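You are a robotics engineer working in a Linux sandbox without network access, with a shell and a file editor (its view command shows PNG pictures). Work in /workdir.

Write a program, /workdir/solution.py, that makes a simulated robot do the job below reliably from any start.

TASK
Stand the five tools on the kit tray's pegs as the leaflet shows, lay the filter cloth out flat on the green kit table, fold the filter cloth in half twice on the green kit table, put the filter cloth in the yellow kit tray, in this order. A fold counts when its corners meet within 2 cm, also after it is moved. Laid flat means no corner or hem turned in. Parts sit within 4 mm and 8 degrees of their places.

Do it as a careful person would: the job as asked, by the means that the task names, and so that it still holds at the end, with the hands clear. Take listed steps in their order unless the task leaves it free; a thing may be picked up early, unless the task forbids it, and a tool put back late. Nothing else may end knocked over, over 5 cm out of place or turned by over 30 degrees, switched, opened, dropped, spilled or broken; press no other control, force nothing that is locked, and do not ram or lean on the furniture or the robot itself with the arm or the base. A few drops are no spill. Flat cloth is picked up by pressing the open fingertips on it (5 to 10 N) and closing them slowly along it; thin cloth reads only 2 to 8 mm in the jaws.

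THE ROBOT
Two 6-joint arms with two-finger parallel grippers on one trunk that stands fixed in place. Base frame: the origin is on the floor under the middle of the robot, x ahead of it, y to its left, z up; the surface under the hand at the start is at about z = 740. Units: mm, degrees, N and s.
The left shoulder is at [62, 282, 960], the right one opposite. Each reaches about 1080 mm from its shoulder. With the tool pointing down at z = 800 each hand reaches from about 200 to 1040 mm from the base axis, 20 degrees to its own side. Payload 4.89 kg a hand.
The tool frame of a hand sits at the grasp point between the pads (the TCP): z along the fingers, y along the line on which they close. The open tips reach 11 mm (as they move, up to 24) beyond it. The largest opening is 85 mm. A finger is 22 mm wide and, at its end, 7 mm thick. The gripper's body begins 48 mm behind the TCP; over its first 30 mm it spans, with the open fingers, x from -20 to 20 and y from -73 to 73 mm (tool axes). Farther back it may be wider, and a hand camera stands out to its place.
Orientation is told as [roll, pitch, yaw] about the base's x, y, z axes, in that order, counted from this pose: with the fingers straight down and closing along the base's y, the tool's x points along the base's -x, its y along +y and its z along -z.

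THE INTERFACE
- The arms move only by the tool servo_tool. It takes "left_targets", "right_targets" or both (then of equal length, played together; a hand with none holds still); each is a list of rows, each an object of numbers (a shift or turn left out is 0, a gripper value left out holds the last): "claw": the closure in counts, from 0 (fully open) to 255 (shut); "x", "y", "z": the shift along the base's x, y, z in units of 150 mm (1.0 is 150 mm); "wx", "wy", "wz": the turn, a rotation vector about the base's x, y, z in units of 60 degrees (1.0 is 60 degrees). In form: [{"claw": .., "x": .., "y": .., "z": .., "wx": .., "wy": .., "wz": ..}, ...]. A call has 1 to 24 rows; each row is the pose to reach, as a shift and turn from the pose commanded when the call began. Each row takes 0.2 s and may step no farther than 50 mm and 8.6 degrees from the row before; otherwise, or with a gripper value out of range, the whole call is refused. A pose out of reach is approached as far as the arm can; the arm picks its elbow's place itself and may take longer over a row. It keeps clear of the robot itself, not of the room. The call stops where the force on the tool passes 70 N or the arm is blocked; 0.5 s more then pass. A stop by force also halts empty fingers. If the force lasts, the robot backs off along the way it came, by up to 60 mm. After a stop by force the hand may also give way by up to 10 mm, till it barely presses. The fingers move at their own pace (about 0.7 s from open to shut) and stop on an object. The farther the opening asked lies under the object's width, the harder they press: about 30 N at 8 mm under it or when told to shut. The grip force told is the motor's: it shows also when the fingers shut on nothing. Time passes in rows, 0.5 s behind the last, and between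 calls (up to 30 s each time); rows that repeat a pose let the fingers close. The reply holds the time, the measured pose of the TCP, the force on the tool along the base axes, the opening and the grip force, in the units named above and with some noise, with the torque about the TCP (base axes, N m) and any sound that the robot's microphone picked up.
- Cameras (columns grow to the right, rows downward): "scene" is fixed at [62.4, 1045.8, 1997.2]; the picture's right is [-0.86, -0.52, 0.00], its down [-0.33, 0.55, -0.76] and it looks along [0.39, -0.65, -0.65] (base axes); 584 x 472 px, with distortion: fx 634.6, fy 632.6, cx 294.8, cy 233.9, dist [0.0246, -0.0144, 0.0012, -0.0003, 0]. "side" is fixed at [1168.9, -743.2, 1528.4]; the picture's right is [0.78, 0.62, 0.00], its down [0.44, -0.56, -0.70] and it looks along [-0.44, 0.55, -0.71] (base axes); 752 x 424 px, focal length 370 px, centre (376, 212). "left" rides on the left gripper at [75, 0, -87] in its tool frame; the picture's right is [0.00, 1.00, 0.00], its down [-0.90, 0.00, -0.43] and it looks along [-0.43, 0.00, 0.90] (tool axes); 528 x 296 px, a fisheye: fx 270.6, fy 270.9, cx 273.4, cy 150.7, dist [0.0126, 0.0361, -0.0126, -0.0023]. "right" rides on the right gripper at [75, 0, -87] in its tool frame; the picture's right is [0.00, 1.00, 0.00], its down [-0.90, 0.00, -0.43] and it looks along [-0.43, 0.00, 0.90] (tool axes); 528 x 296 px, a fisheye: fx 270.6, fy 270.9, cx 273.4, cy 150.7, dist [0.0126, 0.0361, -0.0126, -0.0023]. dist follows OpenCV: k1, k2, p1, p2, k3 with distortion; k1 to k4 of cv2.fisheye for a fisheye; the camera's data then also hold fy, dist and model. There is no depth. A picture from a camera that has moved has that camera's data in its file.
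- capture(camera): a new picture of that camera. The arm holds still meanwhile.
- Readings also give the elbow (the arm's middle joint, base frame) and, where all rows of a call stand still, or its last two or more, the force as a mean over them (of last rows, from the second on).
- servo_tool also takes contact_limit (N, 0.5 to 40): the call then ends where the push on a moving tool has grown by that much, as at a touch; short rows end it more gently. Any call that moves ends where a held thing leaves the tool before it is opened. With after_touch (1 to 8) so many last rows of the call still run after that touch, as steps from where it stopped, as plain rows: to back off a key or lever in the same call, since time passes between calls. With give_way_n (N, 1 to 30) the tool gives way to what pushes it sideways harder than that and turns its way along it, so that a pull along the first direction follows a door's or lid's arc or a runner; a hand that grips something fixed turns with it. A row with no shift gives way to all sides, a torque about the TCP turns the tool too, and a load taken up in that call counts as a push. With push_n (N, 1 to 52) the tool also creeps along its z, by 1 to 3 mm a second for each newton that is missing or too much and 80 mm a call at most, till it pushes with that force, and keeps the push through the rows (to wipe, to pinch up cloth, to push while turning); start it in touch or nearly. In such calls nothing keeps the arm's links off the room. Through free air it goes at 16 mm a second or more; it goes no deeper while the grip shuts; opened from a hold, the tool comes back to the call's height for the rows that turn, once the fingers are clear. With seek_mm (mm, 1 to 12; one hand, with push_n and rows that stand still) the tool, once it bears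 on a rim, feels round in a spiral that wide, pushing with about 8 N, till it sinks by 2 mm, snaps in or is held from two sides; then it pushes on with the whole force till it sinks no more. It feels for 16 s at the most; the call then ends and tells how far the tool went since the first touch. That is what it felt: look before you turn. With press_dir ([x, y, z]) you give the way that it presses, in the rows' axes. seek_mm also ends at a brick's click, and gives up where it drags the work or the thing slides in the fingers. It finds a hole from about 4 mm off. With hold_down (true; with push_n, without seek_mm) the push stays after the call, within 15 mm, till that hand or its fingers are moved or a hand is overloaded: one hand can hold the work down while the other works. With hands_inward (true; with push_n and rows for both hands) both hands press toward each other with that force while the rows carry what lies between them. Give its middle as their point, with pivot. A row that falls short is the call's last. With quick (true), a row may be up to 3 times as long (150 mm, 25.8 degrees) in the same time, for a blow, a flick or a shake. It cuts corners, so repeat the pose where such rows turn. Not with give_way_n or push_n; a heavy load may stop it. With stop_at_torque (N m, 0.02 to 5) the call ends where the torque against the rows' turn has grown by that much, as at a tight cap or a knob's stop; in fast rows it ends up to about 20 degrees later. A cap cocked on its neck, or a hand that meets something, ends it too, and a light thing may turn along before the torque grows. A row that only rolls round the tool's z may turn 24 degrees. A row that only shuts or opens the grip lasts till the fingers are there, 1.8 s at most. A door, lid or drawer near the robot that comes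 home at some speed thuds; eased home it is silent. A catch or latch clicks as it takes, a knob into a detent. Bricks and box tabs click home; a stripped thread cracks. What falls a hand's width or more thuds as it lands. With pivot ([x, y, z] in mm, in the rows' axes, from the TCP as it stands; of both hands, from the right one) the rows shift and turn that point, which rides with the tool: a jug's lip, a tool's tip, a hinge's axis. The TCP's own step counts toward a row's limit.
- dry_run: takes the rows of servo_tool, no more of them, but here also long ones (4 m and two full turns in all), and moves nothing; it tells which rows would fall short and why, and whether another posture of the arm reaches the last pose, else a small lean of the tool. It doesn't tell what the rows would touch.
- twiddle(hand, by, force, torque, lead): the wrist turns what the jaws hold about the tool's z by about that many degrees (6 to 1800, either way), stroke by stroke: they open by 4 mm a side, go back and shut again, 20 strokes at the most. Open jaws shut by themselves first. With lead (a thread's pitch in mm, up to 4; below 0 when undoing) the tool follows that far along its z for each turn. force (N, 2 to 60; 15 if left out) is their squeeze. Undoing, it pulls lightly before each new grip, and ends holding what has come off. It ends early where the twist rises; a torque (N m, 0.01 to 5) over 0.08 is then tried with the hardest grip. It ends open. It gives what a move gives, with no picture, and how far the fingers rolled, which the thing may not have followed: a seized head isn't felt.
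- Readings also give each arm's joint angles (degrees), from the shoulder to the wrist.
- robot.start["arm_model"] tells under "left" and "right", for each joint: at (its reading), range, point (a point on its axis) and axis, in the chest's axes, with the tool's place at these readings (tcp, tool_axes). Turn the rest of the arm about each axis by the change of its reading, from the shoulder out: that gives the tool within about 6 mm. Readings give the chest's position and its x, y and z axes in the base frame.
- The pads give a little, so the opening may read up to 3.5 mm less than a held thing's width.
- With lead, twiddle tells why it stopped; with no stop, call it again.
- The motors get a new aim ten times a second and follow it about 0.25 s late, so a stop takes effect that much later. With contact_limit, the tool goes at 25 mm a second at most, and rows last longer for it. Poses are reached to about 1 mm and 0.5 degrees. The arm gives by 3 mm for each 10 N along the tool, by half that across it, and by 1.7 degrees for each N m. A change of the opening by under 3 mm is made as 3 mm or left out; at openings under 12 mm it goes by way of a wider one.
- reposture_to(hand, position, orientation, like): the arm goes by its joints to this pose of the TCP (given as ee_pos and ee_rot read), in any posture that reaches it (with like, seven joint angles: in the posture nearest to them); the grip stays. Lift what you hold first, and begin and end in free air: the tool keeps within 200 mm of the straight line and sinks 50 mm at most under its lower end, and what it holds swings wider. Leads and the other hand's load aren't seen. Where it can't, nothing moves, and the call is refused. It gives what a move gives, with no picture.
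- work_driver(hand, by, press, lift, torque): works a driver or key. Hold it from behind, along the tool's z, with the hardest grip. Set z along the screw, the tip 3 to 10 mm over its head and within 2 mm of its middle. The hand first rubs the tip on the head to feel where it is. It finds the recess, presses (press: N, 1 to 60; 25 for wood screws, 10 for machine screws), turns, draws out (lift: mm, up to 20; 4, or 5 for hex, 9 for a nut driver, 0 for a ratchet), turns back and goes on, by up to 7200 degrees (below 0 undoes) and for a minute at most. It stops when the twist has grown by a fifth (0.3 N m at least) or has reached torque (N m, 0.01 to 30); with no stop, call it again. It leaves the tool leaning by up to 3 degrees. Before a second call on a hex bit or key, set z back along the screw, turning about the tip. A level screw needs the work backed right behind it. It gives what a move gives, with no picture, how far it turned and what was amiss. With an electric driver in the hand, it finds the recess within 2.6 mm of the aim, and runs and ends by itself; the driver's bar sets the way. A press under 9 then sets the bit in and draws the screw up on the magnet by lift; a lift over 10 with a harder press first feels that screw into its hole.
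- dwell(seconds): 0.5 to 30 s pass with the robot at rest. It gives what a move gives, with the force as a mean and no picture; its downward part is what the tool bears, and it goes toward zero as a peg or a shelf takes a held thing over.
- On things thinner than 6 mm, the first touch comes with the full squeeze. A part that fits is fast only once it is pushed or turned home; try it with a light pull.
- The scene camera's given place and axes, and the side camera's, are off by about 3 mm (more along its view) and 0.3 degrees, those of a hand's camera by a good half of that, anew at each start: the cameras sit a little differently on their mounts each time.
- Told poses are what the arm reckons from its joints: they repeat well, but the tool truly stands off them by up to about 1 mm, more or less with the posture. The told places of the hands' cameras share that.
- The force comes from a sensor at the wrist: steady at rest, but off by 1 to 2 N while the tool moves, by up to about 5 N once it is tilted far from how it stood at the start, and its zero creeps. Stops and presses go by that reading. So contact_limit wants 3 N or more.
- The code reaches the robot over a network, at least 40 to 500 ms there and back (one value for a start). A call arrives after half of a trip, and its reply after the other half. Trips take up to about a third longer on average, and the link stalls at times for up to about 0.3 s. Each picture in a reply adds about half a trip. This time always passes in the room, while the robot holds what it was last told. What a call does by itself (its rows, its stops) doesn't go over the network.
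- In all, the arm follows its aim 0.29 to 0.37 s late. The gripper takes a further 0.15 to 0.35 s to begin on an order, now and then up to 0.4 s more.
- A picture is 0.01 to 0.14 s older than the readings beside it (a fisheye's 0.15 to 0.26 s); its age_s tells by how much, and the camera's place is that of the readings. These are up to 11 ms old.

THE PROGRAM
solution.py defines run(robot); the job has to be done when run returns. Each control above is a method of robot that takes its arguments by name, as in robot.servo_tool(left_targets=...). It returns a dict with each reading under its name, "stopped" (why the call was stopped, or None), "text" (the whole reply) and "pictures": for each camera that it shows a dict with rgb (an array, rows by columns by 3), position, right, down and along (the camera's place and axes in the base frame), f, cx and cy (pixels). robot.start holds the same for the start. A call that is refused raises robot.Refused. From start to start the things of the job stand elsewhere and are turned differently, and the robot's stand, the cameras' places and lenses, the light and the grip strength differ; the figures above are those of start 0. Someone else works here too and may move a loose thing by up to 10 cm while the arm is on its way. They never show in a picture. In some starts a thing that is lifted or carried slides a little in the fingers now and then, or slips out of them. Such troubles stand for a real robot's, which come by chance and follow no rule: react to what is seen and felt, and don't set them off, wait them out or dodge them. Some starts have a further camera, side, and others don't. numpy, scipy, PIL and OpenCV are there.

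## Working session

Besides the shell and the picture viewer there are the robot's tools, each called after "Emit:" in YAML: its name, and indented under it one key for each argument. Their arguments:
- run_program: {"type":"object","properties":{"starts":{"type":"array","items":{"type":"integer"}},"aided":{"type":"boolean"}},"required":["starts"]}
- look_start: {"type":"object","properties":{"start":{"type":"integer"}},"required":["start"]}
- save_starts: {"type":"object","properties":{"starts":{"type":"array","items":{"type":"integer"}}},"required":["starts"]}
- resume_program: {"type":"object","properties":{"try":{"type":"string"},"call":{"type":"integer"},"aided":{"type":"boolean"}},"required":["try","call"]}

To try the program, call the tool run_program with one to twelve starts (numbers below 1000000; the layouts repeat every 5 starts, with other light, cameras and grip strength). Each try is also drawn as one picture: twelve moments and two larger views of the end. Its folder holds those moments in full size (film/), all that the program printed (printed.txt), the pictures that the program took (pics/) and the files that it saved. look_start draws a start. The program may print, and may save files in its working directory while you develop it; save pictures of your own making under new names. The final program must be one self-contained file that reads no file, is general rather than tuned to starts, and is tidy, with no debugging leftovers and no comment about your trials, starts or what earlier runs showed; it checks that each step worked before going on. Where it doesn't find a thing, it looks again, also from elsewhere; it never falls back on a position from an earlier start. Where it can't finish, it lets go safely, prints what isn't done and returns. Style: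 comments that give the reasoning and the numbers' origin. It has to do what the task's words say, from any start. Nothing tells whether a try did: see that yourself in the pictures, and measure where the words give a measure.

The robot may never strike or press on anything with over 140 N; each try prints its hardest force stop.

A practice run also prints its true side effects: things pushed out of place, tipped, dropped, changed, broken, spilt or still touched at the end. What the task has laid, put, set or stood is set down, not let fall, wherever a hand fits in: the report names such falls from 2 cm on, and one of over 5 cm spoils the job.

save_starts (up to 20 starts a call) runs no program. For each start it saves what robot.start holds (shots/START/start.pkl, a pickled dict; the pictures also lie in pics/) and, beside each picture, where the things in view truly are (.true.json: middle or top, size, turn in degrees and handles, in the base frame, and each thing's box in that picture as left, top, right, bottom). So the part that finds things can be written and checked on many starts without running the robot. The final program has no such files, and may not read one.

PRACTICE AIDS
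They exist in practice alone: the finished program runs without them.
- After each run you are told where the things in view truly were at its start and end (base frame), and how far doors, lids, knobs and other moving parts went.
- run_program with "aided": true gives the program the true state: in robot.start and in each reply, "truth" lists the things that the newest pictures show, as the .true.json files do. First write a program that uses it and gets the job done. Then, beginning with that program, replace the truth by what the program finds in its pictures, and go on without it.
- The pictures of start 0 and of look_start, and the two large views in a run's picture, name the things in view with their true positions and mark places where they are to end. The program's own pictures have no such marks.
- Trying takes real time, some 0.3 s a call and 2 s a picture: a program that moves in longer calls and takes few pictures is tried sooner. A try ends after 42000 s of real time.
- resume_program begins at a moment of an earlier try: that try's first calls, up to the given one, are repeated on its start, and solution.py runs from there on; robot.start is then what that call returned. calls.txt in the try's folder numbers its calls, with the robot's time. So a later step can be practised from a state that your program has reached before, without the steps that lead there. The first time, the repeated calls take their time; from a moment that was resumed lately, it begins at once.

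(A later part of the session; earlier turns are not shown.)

View /workdir/tmp/a.png

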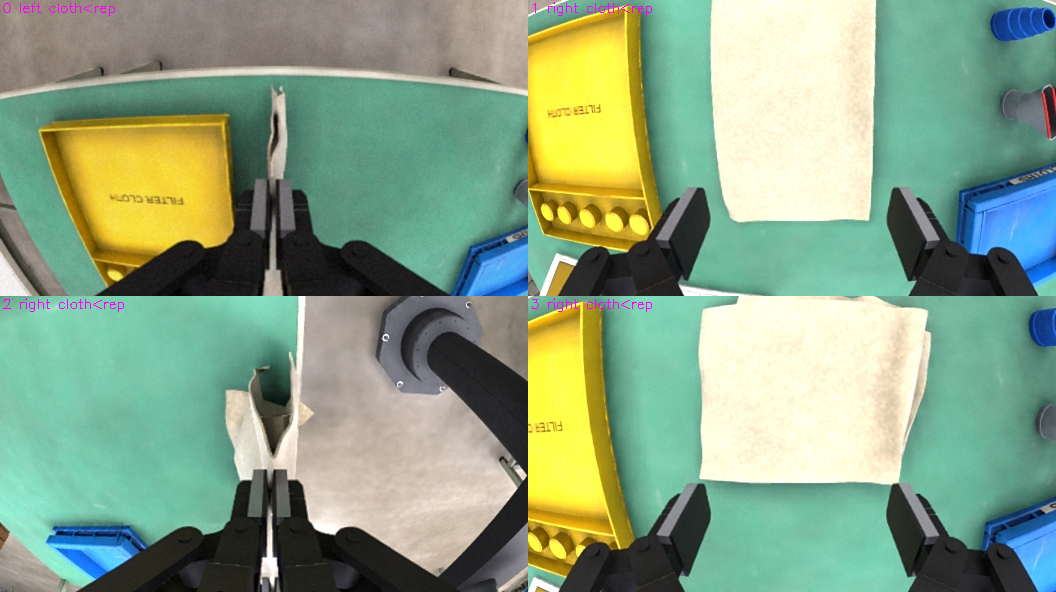

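```bash
cd /workdir && ls && wc -l src/*.py dev/*.py
```

```text
__pycache__
dev
pics
runs
shots
solution.py
src
start0
tmp
  214 src/10_base.py
  222 src/20_vision.py
  346 src/30_world.py
  340 src/40_tools.py
   30 dev/base0.py
   44 dev/dbg.py
   16 dev/ev.py
   41 dev/exp.py
   15 dev/mont.py
   11 dev/show.py
    9 dev/t_cls.py
   10 dev/t_find.py
   30 dev/util.py
 1328 total
```

```bash
cd /workdir && cat src/10_base.py src/20_vision.py
```

```text
import itertools

import cv2
import numpy as np
from scipy import ndimage, optimize, sparse
from scipy.sparse import csgraph
from scipy.spatial.transform import Rotation

# --------------------------------------------------------------------------
# The robot: geometry, moves and pictures.  Units: mm, degrees, N.
# --------------------------------------------------------------------------
HANDS = ("left", "right")
SIDE = {"left": 1.0, "right": -1.0}
OTHER = {"left": "right", "right": "left"}
UP = np.array([0.0, 0.0, 1.0])
TABLE_Z = 740.0
# Link lengths, as robot.start["arm_model"] gives them.
ARM_BASE = np.array([60.0, 420.0, 960.0])
UPPER_ARM, FOREARM, WRIST_SIDE, WRIST_LINK, WRIST_TO_TCP = 425.0, 392.0, 134.0, 100.0, 242.0
# The tool's axes at orientation [0, 0, 0], and the hand camera in the tool's frame.
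TOOL_AXES = np.diag([-1.0, 1.0, -1.0])
CAMERA_IN_TOOL = np.array([75.0, 0.0, -87.0])
CAMERA_AXES = np.array([[0.0, 1.0, 0.0], [-0.903, 0.0, -0.43], [-0.43, 0.0, 0.903]])
MAX_GAP = 85.2


class Trouble(Exception):
    """A step did not work out; the caller looks again and retries."""


class Beyond(Trouble):
    """A thing is out of sight or of reach, which trying again will hardly mend."""


def unit(v):
    v = np.asarray(v, float)
    return v / max(np.linalg.norm(v), 1e-9)


def dist(a, b):
    return float(np.linalg.norm(np.subtract(a, b)))


def heading(angle):
    return np.array([np.cos(np.radians(angle)), np.sin(np.radians(angle))])


def bearing(v):
    return float(np.degrees(np.arctan2(v[1], v[0])))


def left_of(v):
    return np.array([-v[1], v[0]])


def wrap(angle, period=360.0):
    return (angle + period / 2) % period - period / 2


def above(xy, height):
    """The point that lies so high over the table."""
    return np.array([xy[0], xy[1], TABLE_Z + height])


def facing(yaw, lean=0.0, toward=None):
    """Fingers down and yawed, then swung by `lean` to point toward a bearing."""
    axis = -left_of(heading(yaw if toward is None else toward))
    return (Rotation.from_rotvec(np.r_[axis, 0.0] * lean, degrees=True)
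            * Rotation.from_euler("z", yaw, degrees=True))


def yawed(angle):
    return Rotation.from_euler("z", angle, degrees=True)


def yaw_of(rot):
    """A hand's yaw, read off the line on which its fingers close."""
    return wrap(bearing(rot.apply([0.0, 1.0, 0.0])) - 90)


def between(first, second, share):
    """The pose (position, rotation) part of the way from one pose to another."""
    turn = (second[1] * first[1].inv()).as_rotvec()
    return first[0] + (second[0] - first[0]) * share, Rotation.from_rotvec(turn * share) * first[1]


def poses_along(way):
    """The poses through some waypoints, at most 25 mm and 12 degrees apart."""
    for first, second in zip(way, way[1:]):
        steps = max(dist(first[0], second[0]) / 25, np.degrees((second[1] * first[1].inv()).magnitude()) / 12)
        for share in np.linspace(0, 1, 2 + int(steps)):
            yield between(first, second, share)


def tool_axes(rot):
    return rot.as_matrix() @ TOOL_AXES


def tip_reach(gap):
    """How far the tips stand beyond the TCP: they swing on 57 mm links, 11 mm open to 24 shut."""
    return 24.0 - 57.0 + np.sqrt(57.0 ** 2 - (gap / 2 - 6.3) ** 2)


def arm_base(hand):
    return ARM_BASE * [1.0, SIDE[hand], 1.0]


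def outward(hand, point):
    """The bearing of a point from the arm's own base."""
    return bearing(np.asarray(point)[:2] - arm_base(hand)[:2])


def reach_margin(hand, pos, rot):
    """By how many mm the arm, elbow up, is short of being stretched; below 0 if it can't get there."""
    axes = tool_axes(rot)
    wrist = pos - WRIST_TO_TCP * axes[:, 2] - arm_base(hand)
    radius = np.hypot(wrist[0], wrist[1])
    if radius < 2 * WRIST_SIDE:
        return -1000.0
    ahead = heading(bearing(wrist) + SIDE[hand] * np.degrees(np.arcsin(WRIST_SIDE / radius)))
    across = np.r_[left_of(ahead), 0.0]
    link = np.cross(axes[:, 2], across)
    roll = np.degrees(np.arctan2(link @ axes[:, 1], -link @ axes[:, 0]))
    # Stay 20 degrees off the wrist's singularity and inside the last joint's 175 degrees.
    if np.linalg.norm(link) < 0.34 or abs(roll) > 168:
        return -1000.0
    joint = wrist - WRIST_LINK * unit(link)
    return UPPER_ARM + FOREARM - float(np.hypot(joint[:2] @ ahead, joint[2]))


def within_reach(hand, pos, rot, margin=6.0):
    """The rotation, leaned away from the arm's base by as little as it takes to reach pos."""
    axis = np.r_[-left_of(heading(outward(hand, pos))), 0.0]
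    leaning = (Rotation.from_rotvec(axis * lean, degrees=True) * rot for lean in range(0, 70, 2))
    return next((r for r in leaning if reach_margin(hand, pos, r) > margin), rot)


class Rig:
    """The two arms, commanded in absolute poses."""

    def __init__(self, robot):
        self.robot = robot
        self.state = robot.start
        # Rows count from the pose last commanded, so that is kept here.
        self.aim = {hand: (self.pos(hand), self.rot(hand)) for hand in HANDS}
        self.mount_error = {hand: np.zeros(6) for hand in HANDS}

    def pos(self, hand):
        return np.array(self.state[hand + "_ee_pos"], float)

    def rot(self, hand):
        return Rotation.from_euler("xyz", self.state[hand + "_ee_rot"], degrees=True)

    def gap(self, hand):
        return float(self.state[hand + "_finger_gap"])

    def force(self, hand):
        return np.array(self.state[hand + "_contact_force"], float)

    def picture(self, hand):
        return Picture(self.robot.capture(camera=hand)["pictures"][hand], self.gap(hand), self.mount_error[hand])

    def play(self, rows, **options):
        """Run rows of (position, rotation, opening or None) per hand; gives why they stopped, or None."""
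        for first in range(0, len(next(iter(rows.values()))), 24):
            targets = {}
            for hand, poses in rows.items():
                origin, turned = self.aim[hand]
                targets[hand + "_targets"] = part = []
                for pos, rot, gap in poses[first:first + 24]:
                    step = np.r_[(pos - origin) / 150.0, (rot * turned.inv()).as_rotvec(degrees=True) / 60.0]
                    part.append(dict(zip(("x", "y", "z", "wx", "wy", "wz"), map(float, step))))
                    if gap is not None:
                        part[-1]["claw"] = float(np.clip(255.0 * (1.0 - gap / MAX_GAP), 0.0, 255.0))
            self.state = self.robot.servo_tool(**targets, **options)
            stopped = self.state["stopped"]
            for hand, poses in rows.items():
                pos, rot, _ = poses[first:first + 24][-1]
                # After a stop, a press or a row that fell short, the robot aims at where it stands.
                miss = dist(pos, self.pos(hand)) + 60 * (rot * self.rot(hand).inv()).magnitude()
                lost = self.state["stopped"] or miss > 6 or "push_n" in options
                self.aim[hand] = (self.pos(hand), self.rot(hand)) if lost else (pos, rot)
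                if miss > 15 and "push_n" not in options:
                    stopped = stopped or f"the {hand} hand fell short"
            if stopped:
                return stopped
        return None

    def follow(self, paths, speed=240.0, gap=None, **options):
        """Take each hand through its (position, rotation) waypoints, the hands in step."""
        rows = {hand: [] for hand in paths}
        last = {hand: self.aim[hand] for hand in paths}
        most_turn = 24.0 if options.get("quick") else 8.2
        for stage in zip(*paths.values()):
            goals = {hand: (np.asarray(pos, float), rot) for hand, (pos, rot) in zip(paths, stage)}
            count = int(np.ceil(max(max(dist(pos, last[hand][0]) / (0.2 * speed),
                                        np.degrees((rot * last[hand][1].inv()).magnitude()) / most_turn)
                                    for hand, (pos, rot) in goals.items()) - 1e-6))
            for hand, goal in goals.items():
                rows[hand] += [(*between(last[hand], goal, i / count), gap) for i in range(1, count + 1)]
            last = goals
        rows = {hand: poses or [(*last[hand], gap)] for hand, poses in rows.items()}
        return self.play(rows, **options)

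    def move(self, hand, pos, rot=None, **options):
        return self.follow({hand: [(pos, self.aim[hand][1] if rot is None else rot)]}, **options)

    def shift(self, hand, by, **options):
        return self.move(hand, self.aim[hand][0] + by, **options)

    def jaws(self, gaps):
        """Open or shut fingers; such a row lasts until they are there."""
        self.play({hand: [(*self.aim[hand], gap)] for hand, gap in gaps.items()})


# --------------------------------------------------------------------------
# Seeing: only the hand cameras are used, since the others stand anywhere.
# --------------------------------------------------------------------------
HIDDEN, GREEN, BLUE, ORANGE, YELLOW, DARK, GREY, BEIGE = range(8)
TABLE_RGB = np.array([92.0, 162.0, 132.0])


class Picture:
    """A hand camera's picture, with the camera's model and a colour class for each pixel."""

    def __init__(self, data, gap, mount_error=np.zeros(6)):
        self.rgb = np.ascontiguousarray(data["rgb"], dtype=np.uint8)
        self.told_origin = np.array(data["position"], float)
        self.told_axes = np.array([data["right"], data["down"], data["along"]], float)
        self.focal = np.array([data["f"], data.get("fy", data["f"])], float)
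        self.centre = np.array([data["cx"], data["cy"]], float)
        # The lens as a table: a ray's angle off the axis against its radius in the picture.
        self.angles = np.linspace(0.0, 1.45, 400)
        k = np.array(data.get("dist", np.zeros(5)), float)
        if data.get("model") == "fisheye":
            self.radii = self.angles * np.polyval([k[3], k[2], k[1], k[0], 1.0], self.angles ** 2)
        else:
            flat = np.tan(self.angles)
            self.radii = np.maximum.accumulate(flat * np.polyval([k[-1], k[1], k[0], 1.0], flat ** 2))
        self.remount(mount_error)
        self.tint = self._balanced()
        self.classes = self._classified(gap)

    def remount(self, error):
        """Correct the told pose by a shift (mm) and a turn (degrees) in the camera's own axes."""
        self.origin = self.told_origin + error[:3] @ self.told_axes
        self.axes = Rotation.from_rotvec(error[3:], degrees=True).as_matrix() @ self.told_axes

    def _pixels(self, local):
        side = np.maximum(np.hypot(local[..., 0], local[..., 1]), 1e-9)
        radius = np.interp(np.arctan2(side, local[..., 2]), self.angles, self.radii)
        return local[..., :2] * (radius / side)[..., None] * self.focal + self.centre

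    def project(self, points):
        """Pixels of base-frame points; those beside or behind the camera land outside the picture."""
        return self._pixels((np.asarray(points, float) - self.origin) @ self.axes.T)

    def rays(self, pixels):
        flat = (np.asarray(pixels, float) - self.centre) / self.focal
        radius = np.maximum(np.linalg.norm(flat, axis=-1), 1e-9)
        angle = np.interp(radius, self.radii, self.angles)
        return np.concatenate([flat * (np.sin(angle) / radius)[..., None], np.cos(angle)[..., None]], -1) @ self.axes

    def on_level(self, pixels, height):
        """Where the rays through these pixels meet the level so high over the table."""
        rays = self.rays(pixels)
        length = (TABLE_Z + height - self.origin[2]) / np.minimum(rays[..., 2], -1e-3)
        return (self.origin + rays * length[..., None])[..., :2]

    def sample(self, image, points, smooth=False):
        """The image's values at a grid of base-frame points; 0 outside the picture."""
        return cv2.remap(image, self.project(points).astype(np.float32), None,
                         cv2.INTER_LINEAR if smooth else cv2.INTER_NEAREST)

    def _balanced(self):
        """Exposure and colour cast are taken out by scaling the table top to its usual green."""
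        soft = cv2.GaussianBlur(self.rgb.astype(np.float32), (0, 0), 0.7)
        r, g, b = np.moveaxis(soft, -1, 0)
        table = (g > 1.25 * r) & (g > 1.03 * b) & (b > 1.05 * r) & (g > 50)
        if table.sum() < 1500:
            return soft
        lit = table & (g >= np.median(g[table]))
        gain = TABLE_RGB / np.median(soft[lit], axis=0)
        # Cameras also differ in saturation, which is no cast: the cast is put right only in part.
        return soft * (gain[1] * np.clip(gain / gain[1], 0.88, 1.14) ** 0.5).astype(np.float32)

    def _classified(self, gap):
        r, g, b = np.moveaxis(self.tint, -1, 0)
        classes = np.where((r > 1.04 * b) | (g > 175), BEIGE, GREY).astype(np.uint8)
        classes[(b < 0.5 * g) & (r > 0.9 * g)] = YELLOW
        classes[(g > 1.22 * r) & (g > 0.95 * b)] = GREEN
        classes[(self.tint.max(axis=-1) < 50) | ((self.tint.max(axis=-1) < 74) & (g - r < 25))] = DARK
        classes[(r > 1.55 * g + 8) & (r > b)] = ORANGE
        classes[(b > 1.12 * g + 8) & (b > 1.45 * r + 8)] = BLUE
        # The fingers: pad, its bracket and the link down to the body, as (x, from y, to y, z).
        tip = tip_reach(gap)
        half = gap / 2
        levels = [(13, half - 2.5, half + 10.5, tip + 2), (14, half - 2.5, half + 18, tip - 18),
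                  (15, half - 2.5, half + 22, tip - 38), (20, half - 2, half + 33, tip - 47), (20, 8, half / 2 + 50, -52)]
        for sign, pair in itertools.product((1, -1), zip(levels, levels[1:])):
            corners = np.array([(sx * x, sign * y, z) for x, *ys, z in pair for y in ys for sx in (1, -1)])
            pixels = self._pixels((corners - CAMERA_IN_TOOL) @ CAMERA_AXES.T)
            cv2.fillConvexPoly(classes, cv2.convexHull(np.round(pixels).astype(np.int32)), HIDDEN)
        return classes

    def patches(self, colours, least):
        """The pixels (column, row) of each patch of these colours, the largest first."""
        mask = cv2.morphologyEx(np.isin(self.classes, colours).astype(np.uint8), cv2.MORPH_OPEN, np.ones((3, 3)))
        _, labels, stats, _ = cv2.connectedComponentsWithStats(mask)
        order = 1 + np.argsort(-stats[1:, cv2.CC_STAT_AREA])
        return [np.argwhere(labels == i)[:, ::-1] for i in order if stats[i, cv2.CC_STAT_AREA] >= least]


def loft(*levels):
    """A solid as rings of points, from (height, half length, half width, corner radius) levels."""
    angle = np.radians(np.concatenate([np.linspace(0.01, 89.99, 6) + 90 * i for i in range(4)]))
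    way = np.stack([np.cos(angle), np.sin(angle)], -1)
    return np.array([np.c_[np.sign(way) * [a - r, b - r] + way * r, np.full(len(way), z)] for z, a, b, r in levels])


def resting(rings, place):
    """Rotation and foot of a solid on the table.

    A place is (x, y, yaw); that of a fallen tool goes on with its tilt, its spin and how high it is propped up.
    """
    x, y, yaw, tilt, spin, propped = np.r_[place, 0.0, 0.0, 0.0][:6]
    rot = Rotation.from_euler("ZYZ", [yaw, tilt, spin], degrees=True).as_matrix()
    return rot, np.array([x, y, TABLE_Z + abs(propped) - (rings @ rot[2]).min()])


def silhouette(picture, rings):
    """A solid's outline, filled, at twice the picture's resolution, and the colour classes there."""
    pixels = picture.project(rings)
    size = picture.classes.shape[::-1]
    low = np.clip(np.floor(pixels.min(axis=(0, 1))).astype(int) - 6, 0, np.subtract(size, 1))
    high = np.clip(np.ceil(pixels.max(axis=(0, 1))).astype(int) + 7, low + 1, size)
    classes = cv2.resize(picture.classes[low[1]:high[1], low[0]:high[0]], None, fx=2, fy=2,
                         interpolation=cv2.INTER_NEAREST)
    mask = np.zeros_like(classes)
    fine = np.round(((pixels - low) * 2 + 0.5) * 8).astype(np.int32)
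    for i in range(len(fine) - 1):
        cv2.fillConvexPoly(mask, cv2.convexHull(fine[i:i + 2].reshape(-1, 2)), 1, shift=3)
    return mask, classes


def class_counts(mask, classes):
    return cv2.calcHist([classes], [0], mask, [8], [0, 8]).ravel()


def climb(score, start, steps, rounds):
    """Maximise by trying steps along each axis, halving them each round."""
    best = np.array(start, float)
    value = score(best)
    for scale in 0.5 ** np.arange(rounds):
        for _ in range(8):
            before = value
            for step in np.diag(steps)[np.flatnonzero(steps)] * scale:
                for trial in (best + step, best - step):
                    trial_value = score(trial)
                    if trial_value > value:
                        best, value = trial, trial_value
                        break
            if value == before:
                break
    return best


class Thing:
    """A rigid thing that is known by its shape and its colours."""

    def __init__(self, name, rings, colours, marks):
        self.name = name
        self.rings = rings
        self.height = rings[-1, 0, 2]
        self.half = rings.max(axis=(0, 1))[:2]
        self.round = abs(rings[-1, :, 0].max() - rings[-1, :, 1].max()) < 1
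        self.colours = list(colours)
        # Marks: (colours, least share of the outline that they fill).
        self.marks = marks
        self.weights = np.full(8, -0.5)
        self.weights[[HIDDEN, GREEN]] = 0.0, -1.0
        self.weights[self.colours] = 1.0
        self.place = None

    def solid(self, place, floor=0.0):
        rot, foot = resting(self.rings, place)
        return self.rings @ rot.T + foot + floor * UP

    def fit(self, pictures, place, step=8.0, rounds=6, floor=0.0):
        """The place nearby at which the outline covers most of the thing's colours and least else."""
        def score(trial):
            solid = self.solid(trial, floor)
            return sum(class_counts(*silhouette(picture, solid)) @ self.weights for picture in pictures)
        spin = 0.0 if self.round else min(3.0, 60.0 / self.half.max())
        steps = [1.0, 1.0, spin] if len(place) == 3 else [1.0, 1.0, 1.0, 0.5, spin, 0.5 * (len(pictures) > 1)]
        return climb(score, place, step * np.array(steps), rounds)

    def match(self, pictures, solid):
        """Near 1 where the thing's colours fill this solid's outlines and end there; 0 or less if not."""
        inside, around = np.zeros(8), np.zeros(8)
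        for picture in pictures:
            mask, classes = silhouette(picture, solid)
            inside += class_counts(mask, classes)
            around += class_counts(cv2.dilate(mask, np.ones((19, 19))) - cv2.dilate(mask, np.ones((7, 7))), classes)
        inside[HIDDEN] = around[HIDDEN] = 0.0
        if inside.sum() < 800 or any(inside[colours].sum() < share * inside.sum() for colours, share in self.marks):
            return 0.0
        return inside[self.colours].sum() / inside.sum() - around[self.colours].sum() / max(around.sum(), 1.0)


class Tool(Thing):
    """A tool, with the height at which it is gripped and its width there."""

    def __init__(self, name, levels, colours, marks, grip_height, grip_width):
        # All tools begin with the same socket, 37 mm wide and 32 mm high.
        levels = [level if len(level) == 4 else (*level, level[1], level[1]) for level in [(0, 18.6), (32, 18.3), *levels]]
        super().__init__(name, loft(*levels), colours, marks)
        self.grip_height = grip_height
        self.grip_width = grip_width


def make_tools():
    """The tools in the leaflet's order, which is also that of their pegs from left to right.

    The shapes are measured from side views; a flat mouth lies along the tool's own x.
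    """
    return [
        Tool("crevice tool", [(57, 16.8, 5, 5), (135, 14.8, 4.6, 4.5)], [DARK], [([DARK], 0.7)], 108, 14),
        Tool("blower cone", [(78, 7.2), (104, 4.8)], [ORANGE], [([ORANGE], 0.6)], 100, 15),
        Tool("dusting brush", [(52, 25), (76, 27.3)], [DARK, BEIGE], [([DARK], 0.15), ([BEIGE], 0.15)], 70, 54),
        Tool("stepped adaptor", [(34, 16), (50, 15.7), (52, 13.5), (66, 13.2), (68, 11), (82, 10.8)],
             [BLUE, DARK], [([BLUE], 0.55)], 60, 28),
        Tool("upholstery tool", [(52, 23, 13, 10), (74, 32, 8.5, 4)], [GREY, ORANGE, DARK],
             [([GREY, ORANGE], 0.35), ([GREY], 0.15)], 78, 29),
    ]
```

```bash
cd /workdir && cat src/30_world.py
```

```text
# --------------------------------------------------------------------------
# The bench: what stands where, and how the hands get about without touching it.
# --------------------------------------------------------------------------
# The tray's own x points from the cloth's compartment to the pegs; measured from close pictures.
PEGS = np.array([(113.0, y) for y in (100.0, 55.7, 2.0, -51.4, -97.3)])
PEG_TOP, TRAY_FLOOR, TRAY_WALL = 25.5, 4.0, 30.0
COMPARTMENT = np.array([-43.0, 0.0])
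# Places from which the hands look over the table (TCP x, y, height), nearest first.
LOOKOUTS = [{"left": (730, 200, 290), "right": (730, -420, 290)},
            {"left": (770, 380, 270), "right": (700, -90, 270)},
            {"left": (690, 40, 250), "right": (770, -560, 270)}]
PARKED = {"left": (600, 420, 250), "right": (600, -520, 250)}
# All of the table top that the arms can reach, as a grid.
GRID_STEP = 6.0
GRID = np.stack(np.meshgrid(np.arange(480, 1200, GRID_STEP), np.arange(-860, 660, GRID_STEP), indexing="ij"), -1)


def level(points, height):
    """Points of the table top, raised to a height."""
    points = np.asarray(points, float)
    return np.concatenate([points, np.full(points.shape[:-1] + (1,), TABLE_Z + height)], -1)


def from_frame(place, points):
    ahead = heading(place[2])
    return np.asarray(place[:2]) + np.asarray(points) @ np.array([ahead, left_of(ahead)])


def box_distance(place, half, points):
    """Distance of points from a rectangle on the table, or a disc if `half` is one number; negative inside."""
    if np.ndim(half) == 0:
        return np.linalg.norm(points - np.asarray(place[:2]), axis=-1) - half
    ahead = heading(place[2])
    beyond = np.abs((points - np.asarray(place[:2])) @ np.array([ahead, left_of(ahead)]).T) - half
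    return np.linalg.norm(np.maximum(beyond, 0.0), axis=-1) + np.minimum(beyond.max(axis=-1), 0.0)


def hand_spheres(pos, rot, gap):
    """Centres and radii of spheres that stand for fingers, links, body, camera and wrist."""
    tip, half = tip_reach(gap), gap / 2
    finger = [(6, half + 3.5, tip - 4, 5), (6, half + 6, tip - 22, 8), (4, half + 12, tip - 42, 14),
              (0, half / 2 + 36, -48, 18), (0, 42, -72, 22)]
    parts = np.array([(sx * x, sy * y, z, r) for x, y, z, r in finger for sx in (1, -1) for sy in (1, -1)]
                     + [(0, 0, -70, 22), (0, 0, -115, 40), (0, 0, -170, 45), (0, 0, -242, 60), (82, 0, -101, 26)])
    return pos + parts[:, :3] @ tool_axes(rot).T, parts[:, 3]


def clearance(obstacles, centres, radii):
    """The least distance between spheres and upright boxes (place, half size, height)."""
    least = 1000.0
    for place, half, height in obstacles:
        aside = box_distance(place, half, centres[:, :2])
        over = centres[:, 2] - TABLE_Z - height
        apart = np.hypot(np.maximum(aside, 0), np.maximum(over, 0)) + np.minimum(np.maximum(aside, over), 0)
        least = min(least, float((apart - radii).min()))
    return least


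def find_peg(picture, guess, reach=9.0):
    """The middle of the peg top near a guess, or None.  The top is a bright disc, 27 mm wide."""
    span = np.arange(-reach - 20, reach + 20.1, 0.5)
    patch = np.asarray(guess) + np.stack(np.meshgrid(span, span, indexing="ij"), -1)
    light = picture.sample(np.ascontiguousarray(picture.tint[..., 1]), level(patch, PEG_TOP), smooth=True)
    yellow = picture.sample(picture.classes, level(patch, PEG_TOP)) == YELLOW
    radius = np.hypot(*np.meshgrid(*[np.arange(-18, 18.1, 0.5)] * 2))
    disc, ring = radius < 13, (radius > 15) & (radius < 18)
    contrast = cv2.filter2D(np.log(light + 20), -1, disc / disc.sum() - ring / ring.sum())
    contrast[cv2.filter2D(yellow.astype(np.float32), -1, (radius < 15) / (radius < 15).sum()) < 0.97] = 0
    contrast[np.linalg.norm(patch - guess, axis=-1) > reach] = 0
    peak = np.unravel_index(contrast.argmax(), contrast.shape)
    if contrast[peak] < 0.1:
        return None
    # Along each ray the top ends where it first gets a tenth darker; a circle is fitted to these ends.
    ways = np.array([heading(a) for a in range(0, 360, 6)])
    radii = np.arange(8, 19, 0.2)
    rays = ndimage.map_coordinates(light, np.moveaxis(peak + 2 * ways[:, None] * radii[:, None], -1, 0), order=1)
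    darker = rays < 0.9 * np.median(rays[:, :8])
    ends = (ways * radii[darker.argmax(axis=1)][:, None])[darker.any(axis=1)]
    if len(ends) < 30:
        return None
    circle = optimize.least_squares(lambda c: np.linalg.norm(ends - c[:2], axis=1) - c[2], [0, 0, 13.5],
                                    loss="soft_l1", f_scale=0.5)
    good = 11.5 < circle.x[2] < 16 and np.median(np.abs(circle.fun)) < 0.8
    return patch[peak] + circle.x[:2] if good else None


class Bench:
    """What is known of the table and the things on it."""

    def __init__(self, rig):
        self.rig = rig
        self.tools = make_tools()
        self.tray = Thing("kit tray", loft((0, 157, 127, 2), (TRAY_WALL, 157, 127, 2)), [YELLOW], [([YELLOW], 0.3)])
        self.bin = Thing("cloth bin", loft((0, 110, 135, 2), (45, 110, 135, 2)), [BLUE], [([BLUE], 0.2)])
        self.front = None
        self.top = None
        self.green = np.zeros(GRID.shape[:2], bool)
        self.heap = None
        self.gauged = False

    # ---- getting about ----

    def obstacles(self, but=None):
        boxes = [] if self.heap is None else [self.heap]
        for thing in [self.tray, self.bin, *self.tools]:
            if thing is but or thing.place is None:
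                continue
            if thing not in self.tools:
                for side in np.array([(1, 0), (-1, 0), (0, 1), (0, -1)]):
                    wall = np.r_[from_frame(thing.place, side * (thing.half - 3)), thing.place[2]]
                    boxes.append((wall, np.where(side, 3.0, thing.half), thing.height))
                if thing is self.tray:
                    row = np.r_[from_frame(thing.place, (PEGS[0, 0], 0)), thing.place[2]]
                    boxes.append((row, thing.half - (PEGS[0, 0], 0), PEG_TOP))
            elif len(thing.place) == 3:
                boxes.append((thing.place, thing.half[0] if thing.round else thing.half, thing.height + TRAY_FLOOR))
            else:
                middle = from_frame(thing.place, [thing.height / 2, 0])
                boxes.append((np.r_[middle, thing.place[2]], np.array([thing.height / 2, thing.half[0]]), 56.0))
        return boxes

    def room(self, points, but=None):
        """How far points of the table top are from the nearest thing."""
        boxes = [(box.place, box.half, 0) for box in (self.tray, self.bin) if box.place is not None]
        return np.min([box_distance(place, half, np.asarray(points)) for place, half, _ in boxes + self.obstacles(but)], axis=0)

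    def route(self, hand, pos, rot, lowest=0.0):
        """Waypoints to a pose: up, across at the lowest height that clears everything, and down."""
        start, turned = self.rig.aim[hand]
        pos = np.asarray(pos, float)
        middle = (start + pos) / 2
        # The wrist must not roll through its end stop, which lies opposite the arm's own bearing.
        rolls = [wrap(bearing(tool_axes(r)[:, 1]) - 90 - outward(hand, p) - 10 * SIDE[hand])
                 for p, r in ((start, turned), (pos, rot))]
        if abs(rolls[0] - rolls[1]) > 150:
            halfway = facing(outward(hand, middle) + 10 * SIDE[hand] + np.mean(rolls))
        else:
            halfway = between((start, turned), (pos, rot), 0.5)[1]
        obstacles, gap = self.obstacles(), self.rig.gap(hand)
        for height in np.arange(max(lowest, 70.0), max(lowest, 190.0) + 1, 20.0):
            way = [(above(p, max(p[2] - TABLE_Z, height)), r) for p, r in ((start, turned), (middle, halfway), (pos, rot))]
            if all(clearance(obstacles, *hand_spheres(p, r, gap)) > 14 for p, r in poses_along(way)):
                break
        return [(p, within_reach(hand, p, r, 3.0)) for p, r in way] + [(pos, rot)]

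    def low_way(self, start, goal, tool):
        """Spots, 24 mm apart, that lead a tool round the other things and keep it off the table's edge."""
        radius = min(tool.half.max(), 28.0)
        inland = ndimage.distance_transform_edt(self.top) * GRID_STEP
        toll = 1 + np.clip(130 - inland, 0, None) ** 2 / 500 + 500.0 * (GRID[..., 0] > max(start[0], goal[0]) + 60)
        for place, half, height in self.obstacles(but=tool):
            apart = box_distance(place, half, GRID) - radius
            toll += (height / 45) ** 2 * (np.clip(40 - apart, 0, 35) ** 2 / 700 + 8.0 * (apart < 6))
        index = np.arange(toll.size).reshape(toll.shape)
        pairs = [(index[:-1], index[1:]), (index[:, :-1], index[:, 1:]),
                 (index[:-1, :-1], index[1:, 1:]), (index[:-1, 1:], index[1:, :-1])]
        first, second = (np.concatenate([pair[i].ravel() for pair in pairs]) for i in (0, 1))
        cells, toll = GRID.reshape(-1, 2), toll.ravel()
        cost = np.linalg.norm(cells[first] - cells[second], axis=1) * (toll[first] + toll[second])
        here, there = (np.linalg.norm(cells - p[:2], axis=1).argmin() for p in (start, goal))
        graph = sparse.coo_matrix((cost, (first, second)), shape=(len(cells), len(cells)))
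        _, onward = csgraph.dijkstra(graph, directed=False, indices=there, return_predecessors=True)
        way = [here]
        while way[-1] != there:
            way.append(onward[way[-1]])
        line = ndimage.uniform_filter1d(np.vstack([start[:2], start[:2], cells[way[1:-1]], goal, goal]), 3, axis=0)
        run = np.r_[0.0, np.linalg.norm(np.diff(line, axis=0), axis=1).cumsum()]
        marks = np.linspace(0.0, run[-1], 2 + int(run[-1] / 24))
        return np.stack([np.interp(marks, run, column) for column in line.T], -1)

    def travel(self, goals, gap=None, lowest=0.0):
        """Take empty hands to poses."""
        goals = {hand: goal for hand, goal in goals.items()
                 if dist(goal[0], self.rig.aim[hand][0]) > 0.3 or (goal[1] * self.rig.aim[hand][1].inv()).magnitude() > 0.01}
        if goals:
            stopped = self.rig.follow({hand: self.route(hand, *goal, lowest) for hand, goal in goals.items()}, gap=gap)
            if stopped:
                raise Trouble(stopped)

    def travel_alone(self, hand, pos, rot, gap=MAX_GAP, lowest=0.0):
        """Take one hand to a pose and the other out of its way."""
        other = OTHER[hand]
        park = {other: (above(PARKED[other], PARKED[other][2]), facing(0))}
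        if dist(self.rig.aim[other][0][:2], pos[:2]) < 300 and dist(self.rig.aim[hand][0][:2], pos[:2]) < 250:
            self.travel(park, gap)
        self.travel({hand: (pos, rot), **park}, gap, lowest)

    # ---- finding things ----

    def look_over(self, count):
        """Pictures of the table from so many lookouts per hand."""
        pictures = []
        for spots in LOOKOUTS[:count]:
            self.travel({hand: (above(spot, spot[2]), facing(0, -10)) for hand, spot in spots.items()}, MAX_GAP, 190)
            pictures += [self.rig.picture(hand) for hand in HANDS]
        return pictures

    def survey(self, count=2):
        """Find the table's outline, the tray, the bin and the tools afresh."""
        pictures = self.look_over(count)
        seen = np.array([picture.sample(picture.classes, level(GRID, 0)) for picture in pictures])
        self.green |= ndimage.binary_opening((seen == GREEN).any(axis=0), iterations=2)
        labels, _ = ndimage.label(self.green)
        cells = np.argwhere(labels == 1 + np.bincount(labels.ravel(), minlength=2)[1:].argmax())
        if len(cells) < 2000:
            raise Trouble("the green table is not in sight")
        hull = cv2.convexHull(cells[:, ::-1].astype(np.int32))
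        self.top = cv2.fillConvexPoly(np.zeros(labels.shape, np.uint8), hull, 1) > 0
        # The green mat ends 4 mm short of the table's rim, and on average half a cell before its first cell.
        middle = np.abs(GRID[0, :, 1] + 100) < 300
        self.front = float(np.mean(GRID[self.top.argmax(axis=0)[middle], 0, 0])) - 4 - GRID_STEP / 2
        self.bin.place = self.find_box(self.bin, pictures)
        tray = self.find_box(self.tray, pictures)
        if tray is None:
            raise Trouble("the kit tray is not in sight")
        if tray is not self.tray.place:
            self.tray.place, self.gauged = tray, False
        for tool in self.tools:
            tool.place = self.find_tool(tool, pictures)
        self.heap = self.find_heap(pictures)
        return pictures

    def find_heap(self, pictures):
        """A box round the heaped cloth: beige that hides the table, nearer to the bin than the leaflet is."""
        seen = np.array([picture.sample(picture.classes, level(GRID, 30.0)) for picture in pictures])
        covered = (seen == BEIGE).any(axis=0) & ~np.isin(seen, [GREEN, BLUE]).any(axis=0) & self.top
        labels, count = ndimage.label(ndimage.binary_opening(covered, iterations=2))
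        patches = [cells for cells in (GRID[labels == i + 1] for i in range(count)) if len(cells) > 120]
        if not patches or self.bin.place is None:
            return None
        cells = min(patches, key=lambda cells: dist(cells.mean(axis=0), self.bin.place[:2]))
        middle, size, yaw = cv2.minAreaRect(cells.astype(np.float32))
        return np.r_[middle, yaw], np.array(size) / 2, 90.0

    def find_box(self, box, pictures):
        """A box covers the cells at which no picture shows the table, neither at its foot nor at its rim."""
        seen = np.array([p.sample(p.classes, level(GRID, h)) for p in pictures for h in (0.0, box.height)])
        table = (seen == GREEN).any(axis=0)
        coloured = np.isin(seen, box.colours).any(axis=0) & ~table & self.top
        labels, _ = ndimage.label(ndimage.binary_closing(coloured, iterations=2))
        cells = GRID[labels == 1 + np.bincount(labels.ravel(), minlength=2)[1:].argmax()]
        if len(cells) < 300:
            return None
        middle, _, yaw = cv2.minAreaRect(cells.astype(np.float32))
        near = np.linalg.norm(GRID - middle, axis=-1) < 300
        points, votes = GRID[near], (1.0 * coloured - table)[near]

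        def score(place):
            return np.clip(0.5 - box_distance(place, box.half, points) / GRID_STEP, 0, 1) @ votes
        place = max((climb(score, [*middle, yaw + turn], [16, 16, 8], 6) for turn in (0, 90)), key=score)
        # A box that is seen only in part fits in more ways than one: it stays where it was if that fits as well.
        if box.place is not None and score(box.place) > 0.93 * score(place):
            return box.place
        return np.r_[place[:2], wrap(place[2], 180)]

    def candidates(self, tool, pictures, heights):
        """Patches of the table over which, at these heights, the pictures show only the tool's colours."""
        seen = np.array([picture.sample(picture.classes, level(GRID, h)) for picture in pictures for h in heights])
        # One cell's leeway, as the cameras are off by a few mm and the crevice tool is thin.
        fitting = ndimage.binary_dilation(np.isin(seen, tool.colours), np.ones((1, 3, 3))).sum(axis=0)
        likely = (fitting >= 0.8 * (seen != HIDDEN).sum(axis=0)) & np.isin(seen, tool.marks[0][0]).any(axis=0)
        likely &= self.top & (np.linalg.norm(np.abs(GRID) - ARM_BASE[:2], axis=-1) < 1150)
        if BLUE in tool.colours and self.bin.place is not None:
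            likely &= box_distance(self.bin.place, self.bin.half, GRID) > 12
        labels, count = ndimage.label(likely)
        patches = [GRID[labels == i + 1] for i in range(count)]
        return sorted((cells for cells in patches if 3 <= len(cells) <= 500), key=len, reverse=True)[:6]

    def floor(self, xy):
        """The height of what a thing stands on there."""
        for box, height in ((self.tray, TRAY_FLOOR), (self.bin, 8.0)):
            if box.place is not None and box_distance(box.place, box.half, np.asarray(xy[:2])) < 0:
                return height
        return 0.0

    def find_tool(self, tool, pictures):
        """The place, standing or fallen, that explains the pictures best; None if none does."""
        def tried(guess, rounds):
            floor = self.floor(guess)
            views = sorted((p for p in pictures if p.sample(p.classes, level([[guess[:2]]], 20))[0, 0] != HIDDEN),
                           key=lambda p: dist(p.origin, above(guess, 0)))[:2]
            place = tool.fit(views, guess, rounds=rounds, floor=floor)
            solid = tool.solid(place, floor)
            # A sliver that peeps out from behind a finger proves nothing.
            shown = max((np.mean(p.sample(p.classes, solid) != HIDDEN) for p in views), default=0.0)
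            return tool.match(views, solid) * min(shown / 0.7, 1.0), place

        if tool.place is not None:
            quality, place = tried(tool.place, 5)
            if quality > 0.8:
                return place
        found = [] if tool.place is None else [(quality, place)]
        found += [tried([*cells.mean(axis=0), yaw], 3)
                  for cells in self.candidates(tool, pictures, tool.height * np.array([0.15, 0.45, 0.75]))
                  for yaw in ((0,) if tool.round else (0, 90))]
        quality, place = max(found, key=lambda item: item[0], default=(0.0, None))
        if quality < 0.8:
            for cells in self.candidates(tool, pictures, [18.0]):
                middle = cells.mean(axis=0)
                lengthwise = bearing(np.linalg.svd(cells - middle, full_matrices=False)[2][0])
                for turn in (0, 90, 180, 270) if len(cells) > 25 else ():
                    foot = middle - 0.45 * tool.height * heading(lengthwise + turn)
                    worth, fallen = tried([*foot, lengthwise + turn, 90, 90, 0], 3)
                    found.append((worth - 0.05, fallen))
            quality, place = max(found, key=lambda item: item[0], default=(0.0, None))
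        return tried(place, 6)[1] if quality > 0.6 else None

    def gauge_tray(self):
        """Place the tray by its pegs, seen with the wrist at three rolls.

        The camera's mounting error turns with the wrist and the pegs don't, so both come out.
        """
        height = 190 if any(tool.place is not None and self.floor(tool.place) for tool in self.tools) else 120
        for flip in (0, 180):
            place = self.tray.place + [0, 0, flip]
            sights = []
            for roll in (-80, 0, 90):
                pos = above(from_frame(place, PEGS[2]) + 25 * heading(self.tray.place[2] + roll), height)
                self.travel_alone("right", pos, within_reach("right", pos, facing(self.tray.place[2] + roll)))
                picture = self.rig.picture("right")
                for peg in PEGS:
                    found = find_peg(picture, from_frame(place, peg), 14.0)
                    if found is not None:
                        sights.append((picture, picture.project(above(found, PEG_TOP)), peg))
            if len(sights) >= 6:
                break
        else:
            raise Trouble("the pegs are not in sight")

        def misfit(unknown):
            errors = [unknown[3:6] / 2.0, unknown[6:] / 0.2]
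            for picture, pixel, peg in sights:
                picture.remount(unknown[3:])
                errors.append((picture.on_level(pixel, PEG_TOP) - from_frame(unknown[:3], peg)) / 0.4)
            return np.concatenate(errors)
        solved = optimize.least_squares(misfit, np.r_[place, np.zeros(6)], loss="soft_l1").x
        self.tray.place, self.rig.mount_error["right"] = solved[:3], solved[3:]
        self.gauged = True

    def peg(self, tool):
        return from_frame(self.tray.place, PEGS[self.tools.index(tool)])

    def on_peg(self, tool):
        return tool.place is not None and len(tool.place) == 3 and dist(tool.place[:2], self.peg(tool)) < 12
```

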